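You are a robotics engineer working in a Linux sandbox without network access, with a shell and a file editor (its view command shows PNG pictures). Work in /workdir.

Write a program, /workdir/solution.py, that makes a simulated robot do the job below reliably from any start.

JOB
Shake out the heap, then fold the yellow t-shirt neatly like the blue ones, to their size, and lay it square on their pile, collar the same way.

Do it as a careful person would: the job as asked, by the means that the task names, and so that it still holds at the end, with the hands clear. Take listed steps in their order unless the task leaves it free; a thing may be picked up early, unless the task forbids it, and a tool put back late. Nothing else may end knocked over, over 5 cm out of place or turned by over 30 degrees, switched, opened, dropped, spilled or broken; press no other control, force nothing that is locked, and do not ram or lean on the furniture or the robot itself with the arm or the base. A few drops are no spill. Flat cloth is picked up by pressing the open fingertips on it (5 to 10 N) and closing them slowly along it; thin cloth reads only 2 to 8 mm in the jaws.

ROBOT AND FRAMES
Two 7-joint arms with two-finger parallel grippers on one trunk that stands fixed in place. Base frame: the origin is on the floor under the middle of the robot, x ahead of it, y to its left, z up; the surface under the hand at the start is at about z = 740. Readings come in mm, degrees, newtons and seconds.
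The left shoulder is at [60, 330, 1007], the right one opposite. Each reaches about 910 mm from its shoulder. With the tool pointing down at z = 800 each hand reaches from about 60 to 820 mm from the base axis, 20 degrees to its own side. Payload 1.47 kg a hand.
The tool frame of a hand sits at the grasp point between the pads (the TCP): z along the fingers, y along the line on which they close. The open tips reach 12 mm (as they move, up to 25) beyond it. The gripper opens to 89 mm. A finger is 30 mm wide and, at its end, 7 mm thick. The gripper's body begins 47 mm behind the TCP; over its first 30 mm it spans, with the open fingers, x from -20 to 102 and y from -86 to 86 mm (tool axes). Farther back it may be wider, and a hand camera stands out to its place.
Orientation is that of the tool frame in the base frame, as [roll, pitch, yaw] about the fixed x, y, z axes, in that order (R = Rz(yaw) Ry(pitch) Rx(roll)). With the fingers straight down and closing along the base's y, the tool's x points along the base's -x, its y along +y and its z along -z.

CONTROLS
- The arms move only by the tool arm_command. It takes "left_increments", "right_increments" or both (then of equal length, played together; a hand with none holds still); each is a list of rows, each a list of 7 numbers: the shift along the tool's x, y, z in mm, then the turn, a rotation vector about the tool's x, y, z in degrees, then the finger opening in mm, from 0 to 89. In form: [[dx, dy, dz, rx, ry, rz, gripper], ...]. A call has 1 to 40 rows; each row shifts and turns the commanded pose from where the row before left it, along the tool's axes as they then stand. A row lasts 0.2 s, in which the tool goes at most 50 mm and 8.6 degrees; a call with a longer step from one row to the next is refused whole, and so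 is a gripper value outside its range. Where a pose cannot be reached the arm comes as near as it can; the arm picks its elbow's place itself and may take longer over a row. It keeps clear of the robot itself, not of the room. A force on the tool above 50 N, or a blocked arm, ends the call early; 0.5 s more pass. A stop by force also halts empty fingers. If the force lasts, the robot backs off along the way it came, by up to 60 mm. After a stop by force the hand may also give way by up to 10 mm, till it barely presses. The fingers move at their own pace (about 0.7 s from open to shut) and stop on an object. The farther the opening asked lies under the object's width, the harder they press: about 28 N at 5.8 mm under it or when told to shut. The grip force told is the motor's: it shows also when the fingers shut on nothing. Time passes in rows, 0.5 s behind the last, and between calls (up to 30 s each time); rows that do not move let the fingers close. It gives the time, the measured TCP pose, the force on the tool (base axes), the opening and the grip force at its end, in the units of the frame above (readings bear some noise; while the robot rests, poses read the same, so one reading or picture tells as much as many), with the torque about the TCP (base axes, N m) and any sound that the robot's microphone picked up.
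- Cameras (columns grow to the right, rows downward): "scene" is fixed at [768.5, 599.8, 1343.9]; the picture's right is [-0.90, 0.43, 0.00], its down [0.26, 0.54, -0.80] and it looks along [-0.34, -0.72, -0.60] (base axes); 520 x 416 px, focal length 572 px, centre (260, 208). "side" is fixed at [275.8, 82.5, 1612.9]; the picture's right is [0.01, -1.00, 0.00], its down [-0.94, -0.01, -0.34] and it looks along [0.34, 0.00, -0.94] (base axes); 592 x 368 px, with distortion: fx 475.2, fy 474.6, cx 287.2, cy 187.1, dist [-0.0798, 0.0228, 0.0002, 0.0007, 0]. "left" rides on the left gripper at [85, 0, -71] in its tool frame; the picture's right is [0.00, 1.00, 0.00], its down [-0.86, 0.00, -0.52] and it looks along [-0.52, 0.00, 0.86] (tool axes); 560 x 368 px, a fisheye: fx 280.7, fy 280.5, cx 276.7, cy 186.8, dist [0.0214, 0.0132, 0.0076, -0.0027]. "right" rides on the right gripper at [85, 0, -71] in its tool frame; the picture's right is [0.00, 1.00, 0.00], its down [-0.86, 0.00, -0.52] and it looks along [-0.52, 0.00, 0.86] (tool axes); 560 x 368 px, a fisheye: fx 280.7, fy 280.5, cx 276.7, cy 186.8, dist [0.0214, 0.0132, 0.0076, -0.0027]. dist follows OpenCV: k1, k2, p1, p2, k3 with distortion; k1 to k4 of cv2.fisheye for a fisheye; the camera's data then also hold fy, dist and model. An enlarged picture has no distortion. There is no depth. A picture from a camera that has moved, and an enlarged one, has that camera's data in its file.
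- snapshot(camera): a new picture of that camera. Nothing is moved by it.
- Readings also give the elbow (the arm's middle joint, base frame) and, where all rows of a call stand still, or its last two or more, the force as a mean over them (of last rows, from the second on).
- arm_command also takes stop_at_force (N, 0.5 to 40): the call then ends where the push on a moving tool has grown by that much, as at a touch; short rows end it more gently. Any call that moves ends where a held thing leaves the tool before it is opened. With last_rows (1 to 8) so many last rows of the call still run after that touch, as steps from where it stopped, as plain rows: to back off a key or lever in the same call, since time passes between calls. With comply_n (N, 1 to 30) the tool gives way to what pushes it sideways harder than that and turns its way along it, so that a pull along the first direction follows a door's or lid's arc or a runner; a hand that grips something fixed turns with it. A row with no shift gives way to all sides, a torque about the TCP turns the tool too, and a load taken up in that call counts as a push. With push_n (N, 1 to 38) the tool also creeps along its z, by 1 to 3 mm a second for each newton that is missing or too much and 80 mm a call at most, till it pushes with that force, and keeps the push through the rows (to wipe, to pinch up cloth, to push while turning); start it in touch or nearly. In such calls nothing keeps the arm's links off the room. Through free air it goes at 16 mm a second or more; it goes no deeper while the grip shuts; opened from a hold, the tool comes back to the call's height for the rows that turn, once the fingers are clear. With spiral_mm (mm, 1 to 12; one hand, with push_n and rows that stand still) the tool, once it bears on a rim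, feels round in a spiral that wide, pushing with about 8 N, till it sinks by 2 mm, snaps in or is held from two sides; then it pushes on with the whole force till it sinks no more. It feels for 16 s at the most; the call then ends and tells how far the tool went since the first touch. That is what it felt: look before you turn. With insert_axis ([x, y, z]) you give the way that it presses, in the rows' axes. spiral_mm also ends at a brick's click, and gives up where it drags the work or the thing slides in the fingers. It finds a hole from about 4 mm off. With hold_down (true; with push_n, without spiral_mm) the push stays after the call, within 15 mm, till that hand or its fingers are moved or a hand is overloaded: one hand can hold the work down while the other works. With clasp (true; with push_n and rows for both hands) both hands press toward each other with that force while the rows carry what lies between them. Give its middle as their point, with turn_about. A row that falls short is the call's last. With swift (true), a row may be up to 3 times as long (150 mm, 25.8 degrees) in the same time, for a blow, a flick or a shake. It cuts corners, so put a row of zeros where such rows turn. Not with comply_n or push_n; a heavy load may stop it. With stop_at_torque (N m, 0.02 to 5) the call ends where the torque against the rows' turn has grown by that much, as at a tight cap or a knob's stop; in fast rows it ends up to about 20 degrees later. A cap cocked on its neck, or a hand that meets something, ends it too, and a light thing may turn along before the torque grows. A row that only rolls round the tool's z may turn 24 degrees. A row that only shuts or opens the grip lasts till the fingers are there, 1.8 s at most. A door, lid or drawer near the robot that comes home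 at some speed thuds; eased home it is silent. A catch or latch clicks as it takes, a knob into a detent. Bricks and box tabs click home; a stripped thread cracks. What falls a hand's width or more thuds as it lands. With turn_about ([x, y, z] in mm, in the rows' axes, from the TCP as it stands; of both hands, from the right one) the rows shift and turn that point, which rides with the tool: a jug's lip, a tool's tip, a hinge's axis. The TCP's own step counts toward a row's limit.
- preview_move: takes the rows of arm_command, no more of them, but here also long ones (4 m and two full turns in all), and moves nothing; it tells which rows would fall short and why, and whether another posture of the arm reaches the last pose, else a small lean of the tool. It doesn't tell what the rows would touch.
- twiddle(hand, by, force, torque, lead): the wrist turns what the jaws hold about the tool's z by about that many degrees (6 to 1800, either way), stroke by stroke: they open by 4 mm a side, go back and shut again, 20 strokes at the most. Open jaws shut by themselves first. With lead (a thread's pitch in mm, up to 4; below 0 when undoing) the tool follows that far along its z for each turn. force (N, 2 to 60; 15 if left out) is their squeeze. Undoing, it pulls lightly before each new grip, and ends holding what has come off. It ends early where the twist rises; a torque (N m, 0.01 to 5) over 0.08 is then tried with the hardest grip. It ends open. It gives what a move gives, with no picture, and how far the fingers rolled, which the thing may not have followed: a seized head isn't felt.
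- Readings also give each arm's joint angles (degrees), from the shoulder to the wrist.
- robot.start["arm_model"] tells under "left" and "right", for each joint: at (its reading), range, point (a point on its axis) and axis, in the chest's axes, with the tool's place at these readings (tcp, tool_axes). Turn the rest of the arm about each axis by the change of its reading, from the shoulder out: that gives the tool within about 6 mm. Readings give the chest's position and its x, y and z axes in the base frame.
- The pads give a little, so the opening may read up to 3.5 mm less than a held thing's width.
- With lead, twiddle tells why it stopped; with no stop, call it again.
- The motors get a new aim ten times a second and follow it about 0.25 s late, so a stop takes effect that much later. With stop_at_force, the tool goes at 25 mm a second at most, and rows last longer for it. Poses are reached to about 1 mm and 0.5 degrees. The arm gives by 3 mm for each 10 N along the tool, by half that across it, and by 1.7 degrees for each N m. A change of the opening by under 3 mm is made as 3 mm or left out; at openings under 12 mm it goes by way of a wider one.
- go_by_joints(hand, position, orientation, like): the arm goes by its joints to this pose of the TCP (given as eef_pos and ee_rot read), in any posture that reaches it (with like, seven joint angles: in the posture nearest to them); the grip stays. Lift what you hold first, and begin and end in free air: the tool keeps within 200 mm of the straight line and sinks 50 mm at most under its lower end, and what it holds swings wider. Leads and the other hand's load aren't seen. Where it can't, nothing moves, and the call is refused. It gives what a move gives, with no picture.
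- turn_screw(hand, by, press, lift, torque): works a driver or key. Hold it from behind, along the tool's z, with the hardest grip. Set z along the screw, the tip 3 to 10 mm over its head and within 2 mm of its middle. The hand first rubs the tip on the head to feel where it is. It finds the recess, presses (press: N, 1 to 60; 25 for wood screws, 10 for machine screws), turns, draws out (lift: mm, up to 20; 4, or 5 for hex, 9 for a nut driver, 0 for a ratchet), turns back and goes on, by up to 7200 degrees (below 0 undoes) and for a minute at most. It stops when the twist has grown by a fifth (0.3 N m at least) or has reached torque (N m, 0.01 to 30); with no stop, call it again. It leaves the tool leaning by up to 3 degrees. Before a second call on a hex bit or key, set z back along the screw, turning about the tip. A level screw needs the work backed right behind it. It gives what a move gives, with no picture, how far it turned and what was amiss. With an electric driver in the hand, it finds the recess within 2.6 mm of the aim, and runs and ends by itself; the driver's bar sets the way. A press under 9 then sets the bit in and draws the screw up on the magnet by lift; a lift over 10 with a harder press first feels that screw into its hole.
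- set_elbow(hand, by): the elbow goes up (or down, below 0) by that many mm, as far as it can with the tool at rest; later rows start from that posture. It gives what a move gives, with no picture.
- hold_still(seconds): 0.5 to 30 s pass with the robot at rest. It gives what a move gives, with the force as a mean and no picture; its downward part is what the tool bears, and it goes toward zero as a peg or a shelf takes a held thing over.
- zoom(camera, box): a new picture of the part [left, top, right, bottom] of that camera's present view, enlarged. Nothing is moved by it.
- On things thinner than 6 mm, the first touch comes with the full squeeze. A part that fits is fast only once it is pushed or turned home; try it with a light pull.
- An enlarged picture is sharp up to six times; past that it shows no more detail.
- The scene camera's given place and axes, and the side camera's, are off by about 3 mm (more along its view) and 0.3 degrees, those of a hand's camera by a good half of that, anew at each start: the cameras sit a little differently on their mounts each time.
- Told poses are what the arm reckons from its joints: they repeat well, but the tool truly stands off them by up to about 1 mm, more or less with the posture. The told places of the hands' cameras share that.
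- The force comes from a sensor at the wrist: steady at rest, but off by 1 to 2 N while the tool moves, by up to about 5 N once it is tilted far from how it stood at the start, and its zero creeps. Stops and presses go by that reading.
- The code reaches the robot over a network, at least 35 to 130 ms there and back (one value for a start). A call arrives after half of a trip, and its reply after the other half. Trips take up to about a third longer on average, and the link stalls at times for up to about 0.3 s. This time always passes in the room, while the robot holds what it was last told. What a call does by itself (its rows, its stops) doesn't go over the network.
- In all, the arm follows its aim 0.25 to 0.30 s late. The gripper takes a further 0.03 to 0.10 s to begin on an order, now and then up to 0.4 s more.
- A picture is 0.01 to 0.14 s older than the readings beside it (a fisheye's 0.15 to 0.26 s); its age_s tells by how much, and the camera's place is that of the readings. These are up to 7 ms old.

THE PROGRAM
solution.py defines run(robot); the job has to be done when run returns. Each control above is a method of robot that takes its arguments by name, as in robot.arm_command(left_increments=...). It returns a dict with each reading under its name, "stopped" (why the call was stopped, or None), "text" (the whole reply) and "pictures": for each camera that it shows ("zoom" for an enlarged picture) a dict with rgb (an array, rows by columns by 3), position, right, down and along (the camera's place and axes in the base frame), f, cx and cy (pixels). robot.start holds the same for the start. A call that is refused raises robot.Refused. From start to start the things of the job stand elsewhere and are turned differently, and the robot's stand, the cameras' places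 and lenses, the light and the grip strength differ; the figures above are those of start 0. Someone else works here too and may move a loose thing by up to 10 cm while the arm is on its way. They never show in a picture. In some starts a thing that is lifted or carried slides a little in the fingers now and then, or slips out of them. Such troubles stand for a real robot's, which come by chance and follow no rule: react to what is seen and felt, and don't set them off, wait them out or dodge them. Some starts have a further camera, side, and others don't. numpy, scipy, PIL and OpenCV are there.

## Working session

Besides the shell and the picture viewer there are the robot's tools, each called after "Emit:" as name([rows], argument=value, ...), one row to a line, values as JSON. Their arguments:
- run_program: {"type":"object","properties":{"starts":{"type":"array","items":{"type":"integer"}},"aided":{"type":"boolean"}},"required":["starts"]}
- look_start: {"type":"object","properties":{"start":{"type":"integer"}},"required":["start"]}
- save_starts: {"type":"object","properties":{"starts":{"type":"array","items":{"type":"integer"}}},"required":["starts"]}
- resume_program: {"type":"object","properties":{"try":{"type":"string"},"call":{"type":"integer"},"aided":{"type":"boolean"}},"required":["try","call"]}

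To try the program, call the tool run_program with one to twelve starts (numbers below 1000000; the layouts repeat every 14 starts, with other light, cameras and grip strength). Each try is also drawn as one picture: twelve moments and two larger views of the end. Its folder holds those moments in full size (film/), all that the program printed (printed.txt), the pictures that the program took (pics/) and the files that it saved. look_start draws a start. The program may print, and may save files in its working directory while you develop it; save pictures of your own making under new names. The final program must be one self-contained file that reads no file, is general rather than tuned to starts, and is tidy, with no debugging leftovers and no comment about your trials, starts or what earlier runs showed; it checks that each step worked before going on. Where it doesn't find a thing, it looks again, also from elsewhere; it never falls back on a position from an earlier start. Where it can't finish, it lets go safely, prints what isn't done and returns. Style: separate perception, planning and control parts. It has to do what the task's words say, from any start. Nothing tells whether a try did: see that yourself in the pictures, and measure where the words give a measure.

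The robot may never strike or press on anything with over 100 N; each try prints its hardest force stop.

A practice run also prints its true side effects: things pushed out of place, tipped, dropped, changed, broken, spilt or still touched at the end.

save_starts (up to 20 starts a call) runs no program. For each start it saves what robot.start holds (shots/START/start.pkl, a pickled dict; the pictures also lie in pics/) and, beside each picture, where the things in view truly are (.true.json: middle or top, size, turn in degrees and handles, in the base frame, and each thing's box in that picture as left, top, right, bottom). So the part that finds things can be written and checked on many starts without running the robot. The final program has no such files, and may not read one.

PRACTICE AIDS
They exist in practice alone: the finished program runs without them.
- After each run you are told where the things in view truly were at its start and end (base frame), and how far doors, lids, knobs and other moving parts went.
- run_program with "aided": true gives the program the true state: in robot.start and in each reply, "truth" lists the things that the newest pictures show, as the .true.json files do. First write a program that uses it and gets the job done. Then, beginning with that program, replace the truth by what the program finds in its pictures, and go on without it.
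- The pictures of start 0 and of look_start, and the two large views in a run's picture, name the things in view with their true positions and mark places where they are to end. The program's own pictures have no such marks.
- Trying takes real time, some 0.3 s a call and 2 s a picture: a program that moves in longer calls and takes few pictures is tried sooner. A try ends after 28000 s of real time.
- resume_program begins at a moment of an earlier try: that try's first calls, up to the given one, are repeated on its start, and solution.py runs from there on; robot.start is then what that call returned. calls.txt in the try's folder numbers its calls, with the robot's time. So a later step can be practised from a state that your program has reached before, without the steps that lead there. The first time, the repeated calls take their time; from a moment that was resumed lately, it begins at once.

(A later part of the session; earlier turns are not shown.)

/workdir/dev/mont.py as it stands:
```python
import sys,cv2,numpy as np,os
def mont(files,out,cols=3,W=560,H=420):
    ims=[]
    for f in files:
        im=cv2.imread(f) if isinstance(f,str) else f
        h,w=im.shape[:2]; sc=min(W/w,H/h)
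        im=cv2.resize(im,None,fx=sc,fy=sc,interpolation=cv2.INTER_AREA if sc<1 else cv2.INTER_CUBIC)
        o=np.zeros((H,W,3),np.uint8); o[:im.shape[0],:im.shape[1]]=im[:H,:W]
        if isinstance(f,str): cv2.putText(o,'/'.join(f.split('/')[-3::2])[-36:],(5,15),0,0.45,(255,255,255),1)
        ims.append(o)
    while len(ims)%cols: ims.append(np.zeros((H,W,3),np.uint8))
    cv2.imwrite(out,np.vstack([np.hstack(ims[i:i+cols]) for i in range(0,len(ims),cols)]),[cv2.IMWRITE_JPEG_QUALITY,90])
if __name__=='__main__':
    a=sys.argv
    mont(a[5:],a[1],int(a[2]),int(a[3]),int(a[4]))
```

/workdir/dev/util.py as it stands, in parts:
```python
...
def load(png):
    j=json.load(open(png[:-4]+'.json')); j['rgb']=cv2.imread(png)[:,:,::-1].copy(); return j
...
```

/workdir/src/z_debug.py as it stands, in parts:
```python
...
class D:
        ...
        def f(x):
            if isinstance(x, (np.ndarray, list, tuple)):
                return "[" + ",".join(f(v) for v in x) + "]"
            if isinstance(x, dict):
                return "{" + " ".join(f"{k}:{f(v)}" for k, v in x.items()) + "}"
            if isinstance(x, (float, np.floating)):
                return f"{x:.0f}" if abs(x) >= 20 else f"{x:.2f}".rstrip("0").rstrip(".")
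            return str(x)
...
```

```bash
cd /workdir; for d in runs/007*; do echo == $d; grep -E "ERR|SETBACK|tx|pile|layout" $d/log.txt | cut -c1-300; tail -1 $d/log.txt | cut -c1-20; done; python dev/mont.py tmp/m.png 4 400 400 $(for d in runs/007*; do ls $d/pics/*zoom.png | head -1; done)
```

```text
== runs/007_start0
   0.0     0s layout 0 {beyond:14 scoop:6 u:115 half:hem carry:mid}
   4.6    13s pile [647,537] 19.98 [176,211]
   9.7    20s   mv 11 s L [548,277,1005] y 77 l [-3,-5] g 44 F [0.2,-0.1,0] ERR 43 R [663,8.8,1004] y 101 l [-14,32] g 44 F [0.4,-0.1,-0.4] ERR 70 
   9.7    20s   tx right hand out of reach, approached as far as the arm can: row 9 (row 9: the arm is stretched; short by 10.0 mm and 1.0 degrees) [122,-12.5,-112,104,-6.8,74,89] [145,375,1289] [14.7,62,12.6,22,24,97,-78] [331,-247,1098]
   9.7    20s SETBACK a hand fell short
  10.6    22s   mv 5  L [547,277,985] y 84 l [-4,-4] g 44 F [0.2,0,0.3] ERR 82 R [664,14.2,992] y 102 l [-14,32] g 44 F [0.4,0.1,-1.6] ERR 106 
  10.6    22s   tx right hand out of reach, approached as far as the arm can: row 1 (row 1: the arm is stretched; short by 12.0 mm and 1.0 degrees) [124,-13.2,-114,106,-7.8,72,96] [148,376,1287] [15.7,67,12.9,16.2,23,99,-77] [335,-240,1075]
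  10.6    22s SETBACK a hand fell short
  17.9    34s   mv 7 s L [529,187,1317] y 75 l [12,-4] g 0 F [-0.3,0.6,0] ERR 24 R [535,-50,1323] y 75 l [18,11] g 0 F [0.2,0,0] ERR 35 
  17.9    34s   tx left hand out of reach, approached as far as the arm can: row 1 (row 1: joint 1 at its end (1 is at the shoulder); short by 51.0 mm and 0.0 degrees) | right hand out of reach, approached as far as the arm can: row 1 (row 1: the arm is stretched; short by 40.0 mm and 0.0 degrees) [
  17.9    34s SETBACK a hand fell short
  46.7    73s   mv 3  L [423,-140,922] y -17 l [30,-3] g 41 F [-0.1,0.9,0] ERR 15.97 R [749,-87,905] y 64 l [12,39] g 42 F [-0.4,0.2,-0.1] 
  46.7    73s   tx left hand out of reach, approached as far as the arm can: row 3 (row 3: joint 1 at its end (1 is at the shoulder); short by 15.0 mm and 0.0 degrees) [175,-62,-88,108,-93,87,88] [321,298,1147] [24,45,-19.7,73,62,58,-85] [289,-249,1179]
  90.0   129s   mv 6
== runs/007_start1
   0.0     0s layout 1 {beyond:14 scoop:0 u:115 half:collar carry:mid}
   4.4    11s pile [608,383] 14.93 [173,208]
  18.5    29s   mv 7 s L [534,96,1321] y 74 l [16,-9] g 0 F [-0.1,0.3,0.7] ERR 32 R [533,-144,1322] y 90 l [14,6] g 0 F [0,-0.1,0.1] ERR 32 
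  18.5    29s   tx left hand out of reach, approached as far as the arm can: row 1 (row 1: the arm is stretched; short by 42.0 mm and 0.0 degrees) | right hand out of reach, approached as far as the arm can: row 1 (row 1: the arm is stretched; short by 44.0 mm and 0.0 degrees) [36,22,-24,30,13.9,110
  18.5    29s SETBACK a hand fell short
  30.1    45s   mv 4 s L [444,223,963] y -11 l [20,-3] g 42 F [-0.1,-0.3,0.6] R [717,83,959] y 42 l [22,20] g 61 F [-0.5,0.1,-0.4] ERR 6.96 
  30.1    45s   tx right hand out of reach, approached as far as the arm can: row 4 (row 4: joint 1 at its end (1 is at the shoulder); short by 8.0 mm and 1.0 degrees)
  30.9    47s   mv 3  L [450,222,944] y -11 l [20,-4] g 42 F [0.1,0.2,0.7] ERR 40 R [717,83,959] y 42 l [22,20] g 61 F [-0.3,-0.4,-0.2] ERR 65 
  30.9    47s   tx right hand out of reach, approached as far as the arm can: row 1 (row 1: joint 1 at its end (1 is at the shoulder); short by 21.0 mm and 0.0 degrees) [76,-42,-56,147,-52,50,44] [59,509,1245] [176,-76,-90,61,-85,68,15.5] [347,-300,1080]
  30.9    47s SETBACK a hand fell short
  34.0    50s   mv 11  L [450,181,948] y -11 l [20,-3] g 0 F [-0.2,0,0.5] ERR 207 R [722,82,952] y 42 l [22,20] g 0 F [0,-0.5,0] ERR 78 
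  34.0    50s   tx right hand out of reach, approached as far as the arm can: row 1 (row 1: joint 1 at its end (1 is at the shoulder); short by 16.0 mm and 1.0 degrees) [80,-36,-54,145,-50,48,48] [78,483,1262] [176,-77,-89,60,-87,68,15.9] [349,-300,1072]
  34.0    50s SETBACK a hand fell short
  49.5    71s   mv 13  L [439,-26,966] y -18 l [37,-30] g 0 F [-0.1,0,0.5] ERR 76 R [728,-93,935] y 64 l [16,-15] g 0 F [-0.4,0,-0.3] ERR 37 
  49.5    71s   tx right hand out of reach, approached as far as the arm can: row 10 (row 10: joint 1 at its end (1 is at the shoulder); short by 8.0 mm and 4.0 degrees) [110,-17.4,-72,138,-96,11,105] [131,381,1292] [175,-74,-89,55,-99,101,-16.3] [345,-301,1090]
  49.5    71s SETBACK a hand fell short
  50.4    73s   mv 8  L [441,-10.4,947] y -17 l [38,-31] g 24 F [0.4,0.1,0.5] ERR 81 R [729,-93,933] y 64 l [15,-15] g 24 F [-0.1,0,-0.4] ERR 85 
  50.4    73s   tx right hand out of reach, approached as far as the arm can: row 1 (row 1: joint 1 at its end (1 is at the shoulder); short by 11.0 mm and 4.0 degrees) [113,-17.3,-78,138,-110,9,118] [137,381,1290] [176,-74,-90,54,-99,101,-16.6] [344,-298,1089]
  50.4    73s SETBACK a hand fell short
  89.1   122s   mv 6
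== runs/007_start10
   0.0     0s layout 10 {beyond:14 scoop:0 u:148 half:hem carry:corner}
   4.5    12s pile [649,334] 27 [175,210]
  17.0    32s   mv 7 s L [528,120,1302] y 75 l [11,-5] g 0 F [-0.1,-0.2,0] ERR 23 R [537,-172,1308] y 90 l [11,4] g 0 F [0.1,0.5,0.6] ERR 31 
  17.0    32s   tx left hand out of reach, approached as far as the arm can: row 1 (row 1: the arm is stretched; short by 52.0 mm and 0.0 degrees) | right hand out of reach, approached as far as the arm can: row 1 (row 1: the arm is stretched; short by 42.0 mm and 0.0 degrees) [33,28,-28,22,18.5,120
  17.0    32s SETBACK a hand fell short
  35.6    56s   mv 13  L [647,88,988] y 11 l [0,10] g 0 F [0.1,-0.4,0.3] ERR 141 R [358,64,938] y 3 l [9,17] g 0 F [0.7,1.4,-0.5] ERR 54 
  35.6    56s   tx left hand out of reach, approached as far as the arm can: row 7 (row 7: joint 1 at its end (1 is at the shoulder); short by 7.0 mm and 1.0 degrees) [175,-65,-92,51,-75,112,58] [329,299,1130] [92,-6,-40,134,-1.7,32,50] [93,-319,1303]
  35.6    56s SETBACK a hand fell short
  37.0    58s   mv 11  L [647,76,980] y 11 l [1,10] g 24 F [0.1,-0.4,0.3] ERR 151 R [358,56,934] y 3 l [9,19] g 24 F [0.8,1.3,-0.7] ERR 96 
  37.0    58s   tx left hand out of reach, approached as far as the arm can: row 1 (row 1: joint 1 at its end (1 is at the shoulder); short by 8.0 mm and 1.0 degrees) [175,-65,-92,54,-76,110,60] [330,299,1128] [92,-8.1,-40,137,-0.9,28,48] [94,-331,1303]
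  37.0    58s SETBACK a hand fell short
  50.5    77s   mv 13  L [364,-93,933] y -20 l [20,-24] g 0 F [-0.5,-0.6,0.3] ERR 37 R [653,-67,983] y -5 l [3,-9] g 0 F [-0.2,-0.2,0.2] ERR 105 
  50.5    77s   tx right hand out of reach, approached as far as the arm can: row 9 (row 9: joint 1 at its end (1 is at the shoulder); short by 12.0 mm and 1.0 degrees) [111,-4.9,-58,139,-21,13.7,51] [101,311,1301] [175,-66,-90,55,-78,108,54] [331,-300,1126]
  50.5    77s SETBACK a hand fell short
  51.8    80s   mv 9  L [364,-86,927] y -20 l [19,-26] g 24 F [-0.4,0,0.2] ERR 84 R [653,-62,977] y -5 l [4,-9] g 24 F [-0.3,-0.7,0.7] ERR 119 
  51.8    80s   tx right hand out of reach, approached as far as the arm can: row 1 (row 1: joint 1 at its end (1 is at the shoulder); short by 19.0 mm and 1.0 degrees) [110,-5.8,-59,141,-22,10.1,50] [103,317,1301] [175,-68,-88,55,-81,109,56] [334,-299,1120]
  51.8    80s SETBACK a hand fell short
  92.8   133s   mv 4
== runs/007_start11
   0.0     0s layout 11 {beyond:4 scoop:0 u:148 half:collar carry:corner}
   4.5    11s pile [626,479] 9.87 [174,210]
  16.9    27s   mv 7 s L [535,215,1304] y -90 l [9,-2] g 0 F [0,0.1,0.1] ERR 28 R [529,-77,1303] y 90 l [13,7] g 0 F [-0.1,-0.1,0] ERR 26 
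  16.9    27s   tx left hand out of reach, approached as far as the arm can: row 1 (row 1: the arm is stretched; short by 48.0 mm and 0.0 degrees) | right hand out of reach, approached as far as the arm can: row 1 (row 1: the arm is stretched; short by 50.0 mm and 0.0 degrees) [19.4,25,-16.8,24,10.1
  16.9    27s SETBACK a hand fell short
  72.4    90s   mv 8 s L [476,224,1137] y -36 l [13,-11] g 89 F [0.2,0.6,-0.4] ERR 98 R [470,-86,1129] y 70 l [13,23] g 89 F [0.2,-0.1,-0.3] ERR 106 
  72.4    90s   tx right hand out of reach, approached as far as the arm can: row 5 (row 5: joint 6, 7 at its end (1 is at the shoulder); short by 10.0 mm and 1.0 degrees) [144,27,-146,114,27,77,-43] [1.9,251,1288] [160,-60,-60,80,112,-94,-176] [302,-370,1176]
  72.4    90s SETBACK a hand fell short
  73.5    91s   mv 4 s R [417,-230,1128] y 58 l [9,15] g 89 F [0.2,-0.5,-0.1] ERR 265 
  73.5    91s   tx right hand out of reach, approached as far as the arm can: row 2 (row 2: joint 6, 7 at its end (1 is at the shoulder); short by 57.0 mm and 5.0 degrees) [144,27,-146,114,27,77,-43] [1,251,1288] [129,-52,-57,95,132,-94,-175] [228,-470,1208]
  73.5    91s SETBACK a hand fell short
  94.7   119s   mv 5
== runs/007_start2
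   0.0     0s layout 2 {beyond:4 scoop:0 u:115 half:hem carry:corner}
   5.0    11s pile [521,596] 9.87 [173,208]
  18.2    28s   mv 7 s L [529,190,1318] y 90 l [12,-4] g 0 F [0,0,-0.2] ERR 27 R [534,-53,1323] y 90 l [18,11] g 0 F [-0.3,-0.1,0.2] ERR 36 
  18.2    28s   tx left hand out of reach, approached as far as the arm can: row 1 (row 1: the arm is stretched; short by 48.0 mm and 0.0 degrees) | right hand out of reach, approached as far as the arm can: row 1 (row 1: the arm is stretched; short by 40.0 mm and 0.0 degrees) [36,30,-73,22,50,126,9
  18.2    28s SETBACK a hand fell short
  37.8    54s   mv 13  L [652,86,942] y 10 l [1,14] g 0 F [0.3,0.4,-0.2] ERR 36 R [356,116,918] y 26 l [17,31] g 0 F [-0.5,0,0.4] ERR 9.78 
  37.8    54s   tx left hand out of reach, approached as far as the arm can: row 12 (row 12: joint 1 at its end (1 is at the shoulder); short by 13.0 mm and 1.0 degrees) [175,-70,-90,56,-83,112,60] [339,302,1107] [67,1.8,-7.6,140,26,3.5,7.8] [90,-277,1298]
  37.8    54s SETBACK a hand fell short
  39.2    56s   mv 7  L [652,83,938] y 10 l [1,14] g 24 F [0.3,0.5,-0.2] ERR 78 R [357,114,914] y 26 l [17,32] g 24 F [-0.3,-0.5,0] ERR 82 
  39.2    56s   tx left hand out of reach, approached as far as the arm can: row 1 (row 1: joint 1 at its end (1 is at the shoulder); short by 13.0 mm and 0.0 degrees) [176,-70,-90,56,-84,111,60] [339,300,1105] [66,2,-6.3,140,33,2.6,1.5] [90,-275,1298]
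  39.2    56s SETBACK a hand fell short
  94.2   129s   mv 5
== runs/007_start3
   0.0     0s layout 3 {beyond:14 scoop:6 u:148 half:collar carry:corner}
   4.4    11s pile [586,568] 12.53 [174,208]
  11.1    19s   mv 11 s L [511,319,963] y 110 l [1,-21] g 44 F [0.2,-0.1,0] R [630,87,972] y -31 l [25,-26] g 44 F [-0.1,-0.3,0.3] ERR 28 
  11.1    19s   tx right hand out of reach, approached as far as the arm can: row 11 (row 11: the arm is stretched; short by 28.0 mm and 9.0 degrees) [42,-3,-49,121,20,64,93] [101,347,1301] [53,69,-30,17.7,-8.4,95,72] [257,-115,1069]
  11.1    19s SETBACK a hand fell short
  12.0    20s   mv 3  L [512,305,925] y 110 l [1,-21] g 44 F [-0.1,0.2,0] ERR 19.76 R [645,81,943] y -35 l [26,-28] g 44 F [-0.6,0.2,0.3] ERR 42 
  12.0    20s   tx right hand out of reach, approached as far as the arm can: row 2 (row 2: the arm is stretched; short by 17.0 mm and 2.0 degrees) [43,0.7,-49,125,25,59,90] [115,333,1300] [52,71,-31,19.9,-9.1,91,77] [259,-115,1059]
  12.0    20s SETBACK a hand fell short
  18.8    30s   mv 7 s L [534,216,1306] y 74 l [9,-2] g 0 F [-0.2,0,0.3] ERR 28 R [529,-77,1303] y -76 l [13,7] g 0 F [0,0.1,0.1] ERR 26 
  18.8    30s   tx left hand out of reach, approached as far as the arm can: row 1 (row 1: the arm is stretched; short by 47.0 mm and 0.0 degrees) | right hand out of reach, approached as far as the arm can: row 1 (row 1: the arm is stretched; short by 49.0 mm and 0.0 degrees) [25,25,-31,25,17.9,123
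  18.8    30s SETBACK a hand fell short
  30.8    45s   mv 7 s L [635,314,997] y -1 l [-7,-9] g 42 F [0.2,0.2,0.2] ERR 37 R [401,142,1003] y -22 l [-5,8] g 61 F [0.3,0.1,-0.2] ERR 78 
  30.8    45s   tx right hand out of reach, approached as far as the arm can: row 6 (row 6: joint 1 at its end (1 is at the shoulder); short by 16.0 mm and 4.0 degrees) [135,-45,-110,75,-31,90,18.8] [250,450,1202] [176,-52,-92,86,-46,83,103] [295,-295,1186]
  30.8    45s SETBACK a hand fell short
  31.7    47s   mv 5  L [636,314,979] y 1 l [-7,-9] g 42 F [0.2,-0.1,0.4] ERR 73 R [401,144,997] y -24 l [-5,8] g 61 F [0.4,0,-0.4] ERR 120 
  31.7    47s   tx right hand out of reach, approached as far as the arm can: row 1 (row 1: joint 1 at its end (1 is at the shoulder); short by 19.0 mm and 3.0 degrees) [136,-46,-112,76,-31,89,21] [253,451,1198] [176,-58,-88,86,-52,86,107] [310,-297,1165]
  31.7    47s SETBACK a hand fell short
  34.8    52s   mv 14  L [642,284,974] y 3 l [-8,-8] g 0 F [0.1,-0.2,0] ERR 228 R [398,148,988] y -26 l [-5,9] g 0 F [0.3,0.3,-0.2] ERR 91 
  34.8    52s   tx right hand out of reach, approached as far as the arm can: row 1 (row 1: joint 1 at its end (1 is at the shoulder); short by 14.0 mm and 2.0 degrees) [141,-47,-113,74,-32,89,26] [267,436,1193] [176,-57,-90,88,-51,83,110] [308,-297,1168]
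  34.8    52s SETBACK a hand fell short
  37.4    56s   mv 14  L [654,78,918] y 10 l [-2,10] g 24 F [0,-0.1,0.4] ERR 88 R [367,111,911] y -42 l [-9,32] g 24 F [0.3,0.3,-0.2] ERR 83 
  37.4    56s   tx left hand out of reach, approached as far as the arm can: row 9 (row 9: joint 1 at its end (1 is at the shoulder); short by 15.0 mm and 1.0 degrees) [175,-72,-91,54,-80,109,59] [343,300,1096] [149,-69,-88,122,-60,49,127] [322,-425,1113]
  37.4    56s SETBACK a hand fell short
  49.4    74s   mv 13  L [373,-17,938] y 48 l [1,-16] g 0 F [-0.2,0.2,0] ERR 54 R [657,-27,984] y -5 l [5,-1] g 0 F [0.3,-0.3,-0.1] ERR 149 
  49.4    74s   tx right hand out of reach, approached as far as the arm can: row 7 (row 7: joint 1 at its end (1 is at the shoulder); short by 21.0 mm and 2.0 degrees) [137,-61,-76,128,-58,66,134] [277,463,1161] [176,-65,-94,55,-72,99,56] [329,-297,1129]
  49.4    74s SETBACK a hand fell short
  50.7    76s   mv 11  L [373,-8.9,934] y 48 l [1,-19] g 24 F [-0.1,0,0] ERR 96 R [656,-20,979] y -5 l [6,-1] g 24 F [0.2,0,0.1] ERR 168 
  50.7    76s   tx right hand out of reach, approached as far as the arm can: row 1 (row 1: joint 1 at its end (1 is at the shoulder); short by 17.0 mm and 1.0 degrees) [133,-63,-76,131,-60,64,133] [272,481,1152] [176,-65,-94,56,-72,98,57] [330,-299,1128]
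  50.7    76s SETBACK a hand fell short
  91.5   125s   mv 5
== runs/007_start4
   0.0     0s layout 4 {beyond:14 scoop:0 u:148 half:hem carry:mid}
   4.3    11s pile [562,433] -27 [174,210]
  19.0    29s   mv 7 s L [529,122,1301] y 75 l [11,-5] g 0 F [-0.2,0.3,-0.4] ERR 23 R [536,-170,1309] y 90 l [12,4] g 0 F [0.1,0.1,-0.3] ERR 33 
  19.0    29s   tx left hand out of reach, approached as far as the arm can: row 1 (row 1: the arm is stretched; short by 52.0 mm and 0.0 degrees) | right hand out of reach, approached as far as the arm can: row 1 (row 1: the arm is stretched; short by 42.0 mm and 0.0 degrees) [29,29,-18,19.5,12.6,1
  19.0    29s SETBACK a hand fell short
  31.5    48s   mv 4 s L [443,223,964] y -11 l [20,-4] g 42 F [0.2,0.4,-0.2] R [716,84,961] y 43 l [22,20] g 61 F [0.1,0.1,-0.3] ERR 7.25 
  31.5    48s   tx right hand out of reach, approached as far as the arm can: row 4 (row 4: joint 1 at its end (1 is at the shoulder); short by 6.0 mm and 0.0 degrees)
  33.1    50s   mv 3  L [450,222,945] y -11 l [20,-4] g 42 F [0.1,0.3,-0.1] ERR 40 R [716,85,958] y 43 l [22,20] g 61 F [0.2,0,-0.4] ERR 64 
  33.1    50s   tx right hand out of reach, approached as far as the arm can: row 1 (row 1: joint 1 at its end (1 is at the shoulder); short by 20.0 mm and 0.0 degrees) [65,-34,-47,148,-42,43,36] [38,469,1269] [175,-76,-91,62,-85,67,16] [347,-302,1080]
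  33.1    50s SETBACK a hand fell short
  36.8    55s   mv 11  L [450,182,948] y -11 l [20,-3] g 0 F [-0.1,0.4,-0.2] ERR 209 R [718,85,955] y 43 l [22,20] g 0 F [0.2,0.1,0] ERR 84 
  36.8    55s   tx right hand out of reach, approached as far as the arm can: row 1 (row 1: joint 1 at its end (1 is at the shoulder); short by 20.0 mm and 1.0 degrees) [69,-30,-45,146,-40,42,41] [55,449,1280] [175,-76,-91,61,-85,67,15.8] [347,-300,1079]
  36.8    55s SETBACK a hand fell short
  51.7    75s   mv 13  L [441,-25,968] y -18 l [37,-29] g 0 F [0.8,0,-0.1] ERR 77 R [729,-94,935] y 64 l [15,-14] g 0 F [0.1,0.6,0] ERR 37 
  51.7    75s   tx right hand out of reach, approached as far as the arm can: row 10 (row 10: joint 1 at its end (1 is at the shoulder); short by 9.0 mm and 4.0 degrees) [78,-6.5,-43,137,-89,0.5,104] [96,333,1302] [176,-75,-88,54,-100,102,-17.4] [345,-300,1087]
  51.7    75s SETBACK a hand fell short
  53.6    78s   mv 8  L [442,-10.1,947] y -18 l [37,-31] g 24 F [0.1,0.2,-0.1] ERR 81 R [728,-94,933] y 64 l [15,-15] g 24 F [0.5,0.3,-0.3] ERR 86 
  53.6    78s   tx right hand out of reach, approached as far as the arm can: row 1 (row 1: joint 1 at its end (1 is at the shoulder); short by 11.0 mm and 4.0 degrees) [95,-3,-62,131,-130,-4.3,146] [105,316,1301] [175,-74,-88,55,-100,102,-16.7] [345,-301,1087]
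  53.6    78s SETBACK a hand fell short
  88.1   125s   mv 5
== runs/007_start9
   0.0     0s layout 9 {beyond:14 scoop:6 u:148 half:collar carry:mid}
   4.4    13s pile [598,554] 13.57 [175,210]
   9.9    20s   mv 11 s L [511,320,961] y 110 l [1,-21] g 44 F [-0.2,0.3,0] R [630,86,969] y -32 l [25,-27] g 44 F [0.2,0.1,-0.3] ERR 27 
   9.9    20s   tx right hand out of reach, approached as far as the arm can: row 11 (row 11: the arm is stretched; short by 26.0 mm and 9.0 degrees) [41,-3.3,-48,122,20,63,93] [99,348,1302] [55,69,-37,20,-2.3,93,71] [253,-114,1074]
   9.9    20s SETBACK a hand fell short
  11.2    21s   mv 3  L [512,299,907] y 110 l [1,-21] g 44 F [-0.3,0.1,-0.3] R [652,77,927] y -37 l [26,-29] g 44 F [0.2,0.2,-0.4] ERR 24 
  11.2    21s   tx right hand out of reach, approached as far as the arm can: row 3 (row 3: the arm is stretched; short by 24.0 mm and 3.0 degrees) [42,2.7,-47,126,28,56,87] [123,326,1298] [54,72,-39,24,-2.3,88,78] [256,-112,1059]
  11.2    21s SETBACK a hand fell short
  19.5    34s   mv 7 s L [534,217,1304] y 75 l [9,-2] g 0 F [-0.1,0.1,-0.1] ERR 27 R [529,-78,1303] y -76 l [13,7] g 0 F [0.3,0.2,-0.3] ERR 26 
  19.5    34s   tx left hand out of reach, approached as far as the arm can: row 1 (row 1: the arm is stretched; short by 48.0 mm and 0.0 degrees) | right hand out of reach, approached as far as the arm can: row 1 (row 1: the arm is stretched; short by 50.0 mm and 0.0 degrees) [21,29,-33,17.7,23,126
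  19.5    34s SETBACK a hand fell short
  32.9    51s   mv 5 s L [759,265,953] y -70 l [8,-40] g 42 F [-0.3,0.2,-0.1] R [478,232,959] y 100 l [-7,38] g 61 F [0,0,-0.1] ERR 16.73 
  32.9    51s   tx right hand out of reach, approached as far as the arm can: row 5 (row 5: joint 1 at its end (1 is at the shoulder); short by 17.0 mm and 1.0 degrees) [140,-74,-96,60,-37,73,-56] [310,474,1082] [175,-73,-92,84,-56,54,-27] [345,-301,1089]
  34.0    52s   mv 3  L [762,251,937] y -70 l [8,-40] g 42 F [-0.2,0.3,0.2] ERR 40 R [478,232,958] y 100 l [-8,38] g 61 F [0.1,0.2,0.3] ERR 76 
  34.0    52s   tx right hand out of reach, approached as far as the arm can: row 1 (row 1: joint 1 at its end (1 is at the shoulder); short by 25.0 mm and 1.0 degrees) [140,-75,-97,62,-38,70,-55] [311,474,1075] [175,-75,-91,84,-58,55,-26] [346,-301,1084]
  34.0    52s SETBACK a hand fell short
  38.6    57s   mv 11  L [743,227,928] y -70 l [8,-37] g 0 F [-0.3,0.4,-0.1] ERR 104 R [476,234,956] y 100 l [-8,38] g 0 F [-0.3,0,-0.1] ERR 184 
  38.6    57s   tx right hand out of reach, approached as far as the arm can: row 1 (row 1: joint 1 at its end (1 is at the shoulder); short by 5.0 mm and 0.0 degrees) [137,-73,-98,72,-41,65,-50] [302,484,1086] [175,-76,-90,84,-59,55,-26] [347,-301,1080]
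  38.6    57s SETBACK a hand fell short
  55.1    78s   mv 13  L [437,21,982] y -17 l [30,-22] g 0 F [0,0.2,0.2] ERR 121 R [729,-24,937] y 64 l [14,3] g 0 F [0.2,-0.1,-0.4] ERR 57 
  55.1    78s   tx right hand out of reach, approached as far as the arm can: row 8 (row 8: joint 1 at its end (1 is at the shoulder); short by 8.0 mm and 4.0 degrees) [101,-31,-61,142,-64,29,69] [129,447,1272] [175,-74,-89,53,-87,88,-15.1] [345,-301,1086]
  55.1    78s SETBACK a hand fell short
  56.5    80s   mv 10  L [438,40,967] y -17 l [29,-24] g 24 F [0,0.3,-0.1] ERR 121 R [728,-22,937] y 64 l [15,2] g 24 F [0.4,0.1,-0.4] ERR 100 
  56.5    80s   tx right hand out of reach, approached as far as the arm can: row 1 (row 1: joint 1 at its end (1 is at the shoulder); short by 10.0 mm and 4.0 degrees) [98,-32,-63,145,-67,24,68] [125,459,1267] [175,-74,-90,54,-87,88,-14] [345,-300,1087]
  56.5    80s SETBACK a hand fell short
  97.1   130s   mv 7
```

View /workdir/tmp/m.png

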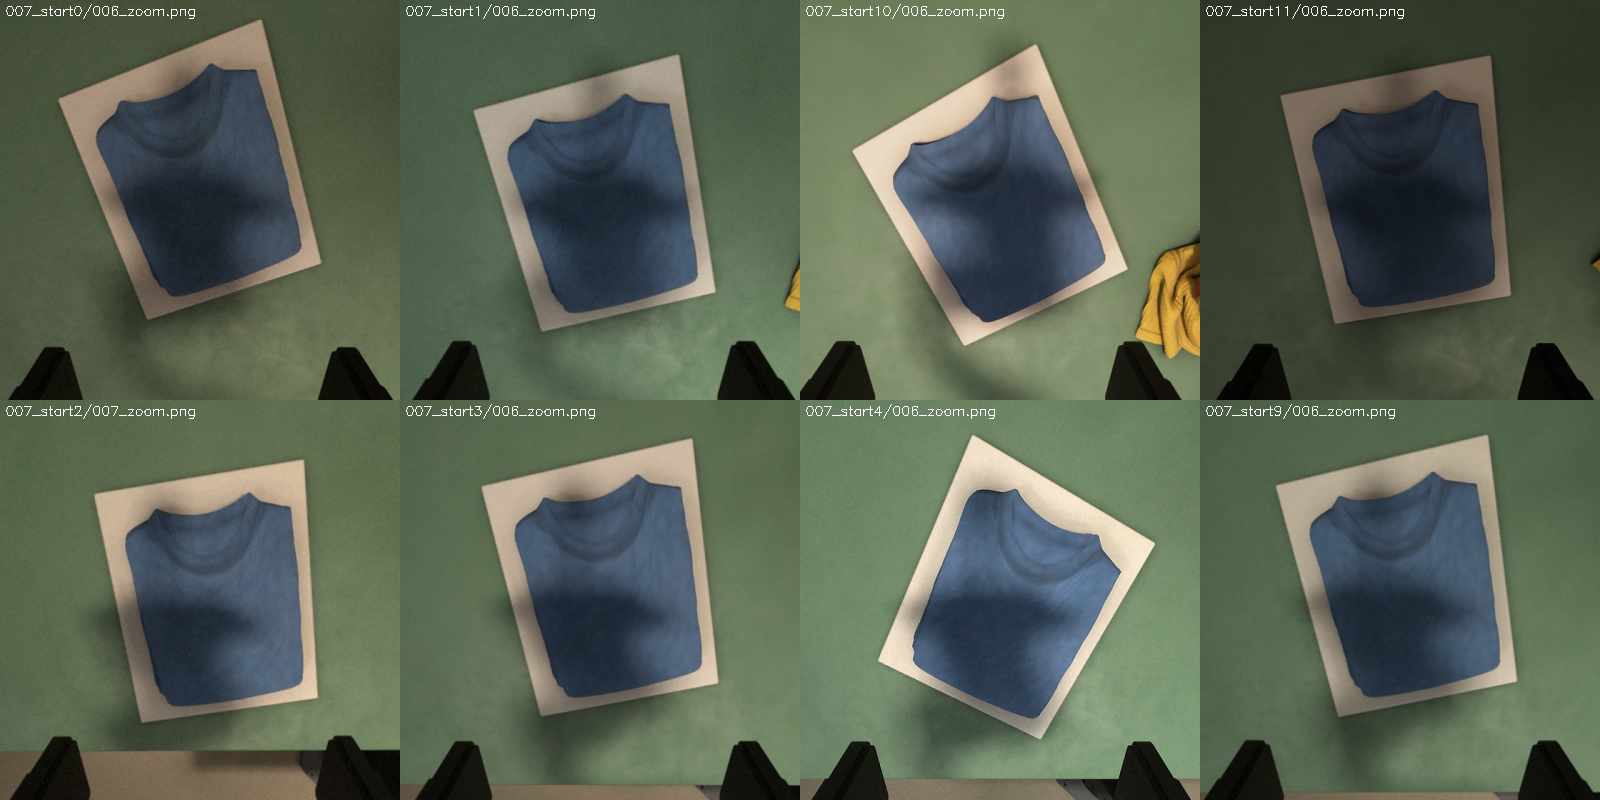

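```bash
cd /workdir && python - <<'E'
import json,numpy as np,pickle
for n in range(14):
    s=pickle.load(open(f'shots/{n}/start.pkl','rb')); print(n,np.round(s['left_joint angles']).astype(int),np.round(s['right_joint angles']).astype(int))
for run in ('007_start1','007_start10'):
    print(run)
    for l in open(f'runs/{run}/joints.txt'):
        j=json.loads(l); f=lambda v:' '.join(f'{x:4.0f}' for x in v)
        print(f'{j[0]:5.1f} L',f(j[1]),'|',f(j[4]),'  R',f(j[5]),'|',f(j[8]))
E
```

```text
0 [ 113  -52  -84  101  -52   88 -145] [  18    0    5  116    0   64 -156]
1 [  38  -20  -16  125   -5   74 -155] [  82  -26  -50  124  -20   75 -140]
2 [  82  -45  -46  125  -31   89 -134] [  43  -14   -5  114   -1   80 -141]
3 [  71  -32  -52  122  -25   80 -151] [  51  -16  -12  116   -4   80 -140]
4 [  39  -15  -14  114   -4   80 -153] [  82  -25  -50  124  -20   74 -140]
5 [  40  -11  -13  124   -3   67 -152] [  79   -9  -62  119   -9   66 -160]
6 [  41   -8  -13  121   -2   68 -151] [ -58   38   84   94  -39   83 -150]
7 [  54  -22  -28  117  -10   83 -150] [  81  -28  -50  125  -22   75 -139]
8 [  66  -30  -42  120  -20   84 -149] [  28   -5    1  120    0   65 -151]
9 [  67  -34  -49  121  -25   84 -153] [  54  -11  -25  118   -5   72 -149]
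10 [  53  -11  -24  112   -4   78 -149] [  83  -21  -52  125  -17   69 -141]
11 [  34  -12  -23  119   -5   72 -168] [  37  -12    2  111    0   81 -141]
12 [  76  -35  -59  130  -31   72 -148] [  83  -22  -50  119  -17   76 -141]
13 [  39  -16  -15  121   -4   74 -154] [  92  -43  -55  119  -34   89 -134]
007_start1
  2.4 L  545  290 1197 |   20    1  -24   80   17   94  -72   R  544  -90 1197 |   69   12  -58   74   25   90  -55
  4.4 L  549  389 1047 |   13  -11  -19  120   -2   54   -5   R  544  -90 1197 |   69   12  -58   74   25   90  -56
  6.6 L  543  165 1197 |   25    3  -14   80   15   89  -58   R  544 -216 1198 |   64    2  -60   81   17   91  -64
  9.9 L  647  -66  963 |   49   54  -22   42   -2   81   77   R  524 -258  963 |   62  -15  -56  131    4   44  -53
 11.1 L  661  -52  907 |   48   54  -21   51   -2   72   77   R  537 -241  906 |   70   -0  -64  132   25   38  -68
 14.1 L  648  -36  907 |   51   48  -22   63   -4   67   77   R  518 -228  906 |   72   -8  -64  136   14   34  -58
 17.2 L  507   96 1302 |   47    6  -23   58    4   98  100   R  507 -144 1303 |   61    6  -45   58    6  102  -70
 18.5 L  534   96 1321 |   36   22  -24   30   14  110   97   R  533 -144 1322 |   33   27  -40   22   27  119  -74
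 24.2 L  343   91  979 |   64  -36  -10  155  -49   49  159   R  344 -141  979 |   66  -48  -18  161  -53   53   -9
 26.8 L  545  164 1198 |  126  -39  -74   78  -32   95  -28   R  544 -215 1198 |  107  -18  -84   82   -5   89  -49
 30.1 L  444  223  963 |   74  -44  -52  146  -51   54   43   R  717   83  959 |  176  -74  -93   61  -82   67   15
 30.9 L  450  222  944 |   76  -42  -56  147  -52   50   44   R  717   83  959 |  176  -76  -90   61  -85   68   16
 33.1 L  447  202  944 |   77  -40  -54  147  -51   49   46   R  718   83  958 |  176  -76  -90   61  -84   68   16
 34.0 L  450  181  948 |   80  -36  -54  145  -50   48   48   R  722   82  952 |  176  -77  -89   60  -87   68   16
 37.2 L  443  -68  984 |  106   10  -58  112   -7   48   43   R  732  -28  980 |  152  -82  -81   79  -83   61   11
 39.0 L  544  164 1198 |  120  -24  -85   79  -14   89  -38   R  545 -214 1198 |  132  -60  -56   77  -55  110  -19
 42.8 L  397 -218  953 |  106   26  -48  108  -22   28   66   R  734 -202  960 |  139  -85  -75   76  -75   79  -27
 44.7 L  428 -234  907 |   98   35  -42  104  -18   22   64   R  746 -178  907 |  142  -89  -79   76  -78   74  -27
 46.9 L  434 -214  906 |   98   32  -44  108  -19   20   64   R  728 -170  907 |  139  -89  -79   82  -78   73  -24
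 49.5 L  439  -26  966 |  110  -17  -72  138  -96   11  105   R  728  -93  935 |  175  -74  -89   55  -99  101  -16
 50.4 L  441  -10  947 |  113  -17  -78  138 -110    9  118   R  729  -93  933 |  176  -74  -90   54  -99  101  -17
 53.0 L  546  165 1197 |  129  -43  -71   77  -37   97  -25   R  542 -215 1196 |  138  -68  -47   77  -65  118  -15
 58.1 L  382   84  967 |   90  -23  -52  132  -10   61  108   R  365  -78  966 |  126  -53  -66  128  -48   84  149
 59.3 L  376   74  909 |   94  -17  -57  138   -6   50  105   R  364  -79  906 |  127  -54  -74  133  -53   76  151
 62.2 L  396   65  907 |  100  -11  -64  133    0   50  100   R  384  -72  906 |  130  -53  -77  130  -53   76  150
 66.6 L  744   55  921 |   37   57  -46   55   62   75   59   R  740  -96  920 |  166  -70 -103   52  -57   80  106
 68.5 L  785   54  989 |   35   55  -44   50   64   68   59   R  780 -100  991 |  166  -67 -101   50  -59   73  105
 71.0 L  545  165 1198 |   59    4  -50   79   18   90  -60   R  545 -216 1197 |  131  -59  -57   77  -53  109  -20
 72.5 L  545  165 1198 |   59    4  -50   79   18   90  -60   R  330 -478 1125 |   81  -78  -36  113  -49  130   -4
 73.7 L  580  -12  971 |   59   36  -38   74   22   77  -72   R  330 -479 1125 |   81  -78  -36  113  -49  130   -5
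 75.1 L  577  -17  905 |   61   39  -38   81   25   69  -73   R  330 -479 1125 |   81  -78  -36  113  -49  130   -5
 77.2 L  603  -18  904 |   56   44  -36   72   25   72  -74   R  330 -479 1125 |   81  -78  -36  113  -49  130   -5
 79.8 L  705  -15 1179 |   50   33  -38   57   27   60  -76   R  330 -479 1125 |   81  -78  -36  113  -49  130   -5
 85.5 L  520  359  962 |   36  -23  -40  148  -58   23  -33   R  330 -479 1125 |   81  -78  -36  113  -49  130   -5
 87.3 L  477  348 1031 |   36  -41  -32  149  -51   42  -38   R  330 -479 1125 |   81  -78  -36  113  -49  130   -5
 89.1 L  548  383 1048 |   37  -14  -40  120  -10   54    1   R  330 -479 1125 |   81  -78  -36  113  -49  130   -5
007_start10
  2.4 L  545  289 1197 |   31    1  -36   80   17   94  -73   R  545  -90 1197 |   69   12  -58   74   24   90  -55
  4.5 L  594  335 1047 |   30   -3  -30  112   -2   54    1   R  544  -90 1197 |   69   12  -58   74   24   90  -55
  6.8 L  544  165 1198 |   35    3  -24   79   16   89  -58   R  544 -215 1198 |   64    3  -60   80   18   91  -64
  9.2 L  653  -37  966 |   54   51  -35   52    7   76   72   R  511 -253  963 |   66   -4  -55  120   -3   62  -43
 10.5 L  666  -26  904 |   54   53  -34   59    8   68   71   R  510 -254  903 |   64    4  -55  126    4   53  -48
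 12.7 L  652   -9  904 |   57   47  -35   70    6   63   70   R  492 -241  903 |   66   -1  -54  129   -1   52  -43
 15.5 L  510  118 1288 |   56   12  -42   52   10  106   95   R  512 -172 1289 |   63    8  -52   58    9  105  -76
 17.0 L  528  120 1302 |   33   28  -28   22   18  120   95   R  537 -172 1308 |   36   27  -51   26   32  121  -80
 22.6 L  359  120  979 |   53  -39   -6  158  -46   44  151   R  359 -171  980 |   66  -53  -24  162  -58   55  -14
 25.4 L  545  166 1197 |  123  -34  -78   79  -25   92  -32   R  544 -214 1197 |  108  -21  -82   82   -9   89  -46
 28.7 L  651  220  966 |  159  -48 -124   64  -32   94   37   R  346  131  966 |   94   12  -35  107   -2   58   57
 30.7 L  641  219  905 |  154  -48 -123   75  -33   84   40   R  354  133  906 |   94   18  -36  111    3   49   54
 32.9 L  646  200  905 |  158  -49 -125   72  -33   85   40   R  355  113  905 |   94   14  -37  115    1   48   55
 35.6 L  647   88  988 |  175  -65  -92   51  -75  112   58   R  358   64  938 |   92   -6  -40  134   -2   32   50
 37.0 L  647   76  980 |  175  -65  -92   54  -76  110   60   R  358   56  934 |   92   -8  -40  137   -1   28   48
 39.5 L  544  163 1197 |  141  -62  -53   76  -62  113  -13   R  546 -214 1195 |  112  -28  -79   81  -16   90  -41
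 43.8 L  344 -170  964 |  113   16  -53  110   -0   45   44   R  661 -236  963 |  152  -39 -126   79  -31   78   30
 45.8 L  364 -178  907 |  106   24  -47  110    6   38   39   R  661 -236  903 |  152  -41 -128   85  -33   70   32
 48.0 L  371 -158  908 |  106   22  -49  114    5   36   38   R  662 -215  903 |  154  -42 -128   84  -34   71   34
 50.5 L  364  -93  933 |  111   -5  -58  139  -21   14   51   R  653  -67  983 |  175  -66  -90   55  -78  108   54
 51.8 L  364  -86  927 |  110   -6  -59  141  -22   10   50   R  653  -62  977 |  175  -68  -88   55  -81  109   56
 53.6 L  543  166 1197 |  124  -37  -75   79  -29   93  -29   R  544 -216 1198 |  137  -67  -48   76  -65  117  -15
 58.9 L  348   50  966 |   85  -17  -38  131  -12   63  124   R  360 -112  968 |  115  -63  -63  134  -46   82  138
 60.9 L  348   51  906 |   86  -11  -40  137   -9   52  122   R  357 -103  908 |  116  -64  -71  139  -52   74  140
 63.2 L  368   43  906 |   86   -6  -42  133   -6   52  117   R  376  -94  908 |  120  -62  -74  135  -52   73  138
 67.2 L  705   68  923 |   35   54  -38   53   45   82   73   R  711  -80  923 |  164  -71 -100   54  -52   83  101
 69.1 L  744   72  990 |   34   50  -38   51   47   75   72   R  751  -82  990 |  163  -69  -96   53  -56   76  100
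 71.7 L  544  164 1197 |   42    3  -32   80   16   89  -58   R  544 -215 1198 |  131  -60  -56   77  -54  110  -20
 73.4 L  544  164 1198 |   42    3  -32   79   16   89  -58   R  329 -480 1126 |   83  -79  -35  112  -50  132   -3
 75.4 L  548   69  969 |   58   19  -34   96   11   68   69   R  330 -479 1126 |   83  -78  -36  112  -50  132   -3
 76.6 L  546   65  907 |   57   22  -32  102   14   60   67   R  330 -480 1126 |   83  -78  -36  112  -50  132   -3
 78.8 L  564   50  907 |   55   27  -31   96   15   62   67   R  330 -480 1125 |   83  -78  -36  112  -50  132   -3
 81.6 L  675  -25 1239 |   49   28  -32   55   20   62   70   R  330 -479 1125 |   83  -78  -35  112  -50  132   -3
 88.8 L  599  228  961 |   57   17  -37  107  -30   59    4   R  330 -479 1125 |   83  -78  -36  112  -50  132   -3
 90.6 L  578  186 1031 |   60   13  -34   99  -30   73    2   R  330 -479 1125 |   83  -78  -36  112  -50  132   -3
 92.8 L  589  333 1048 |   47   -5  -45  113   -5   54    3   R  329 -480 1125 |   82  -78  -36  112  -50  132   -3
```

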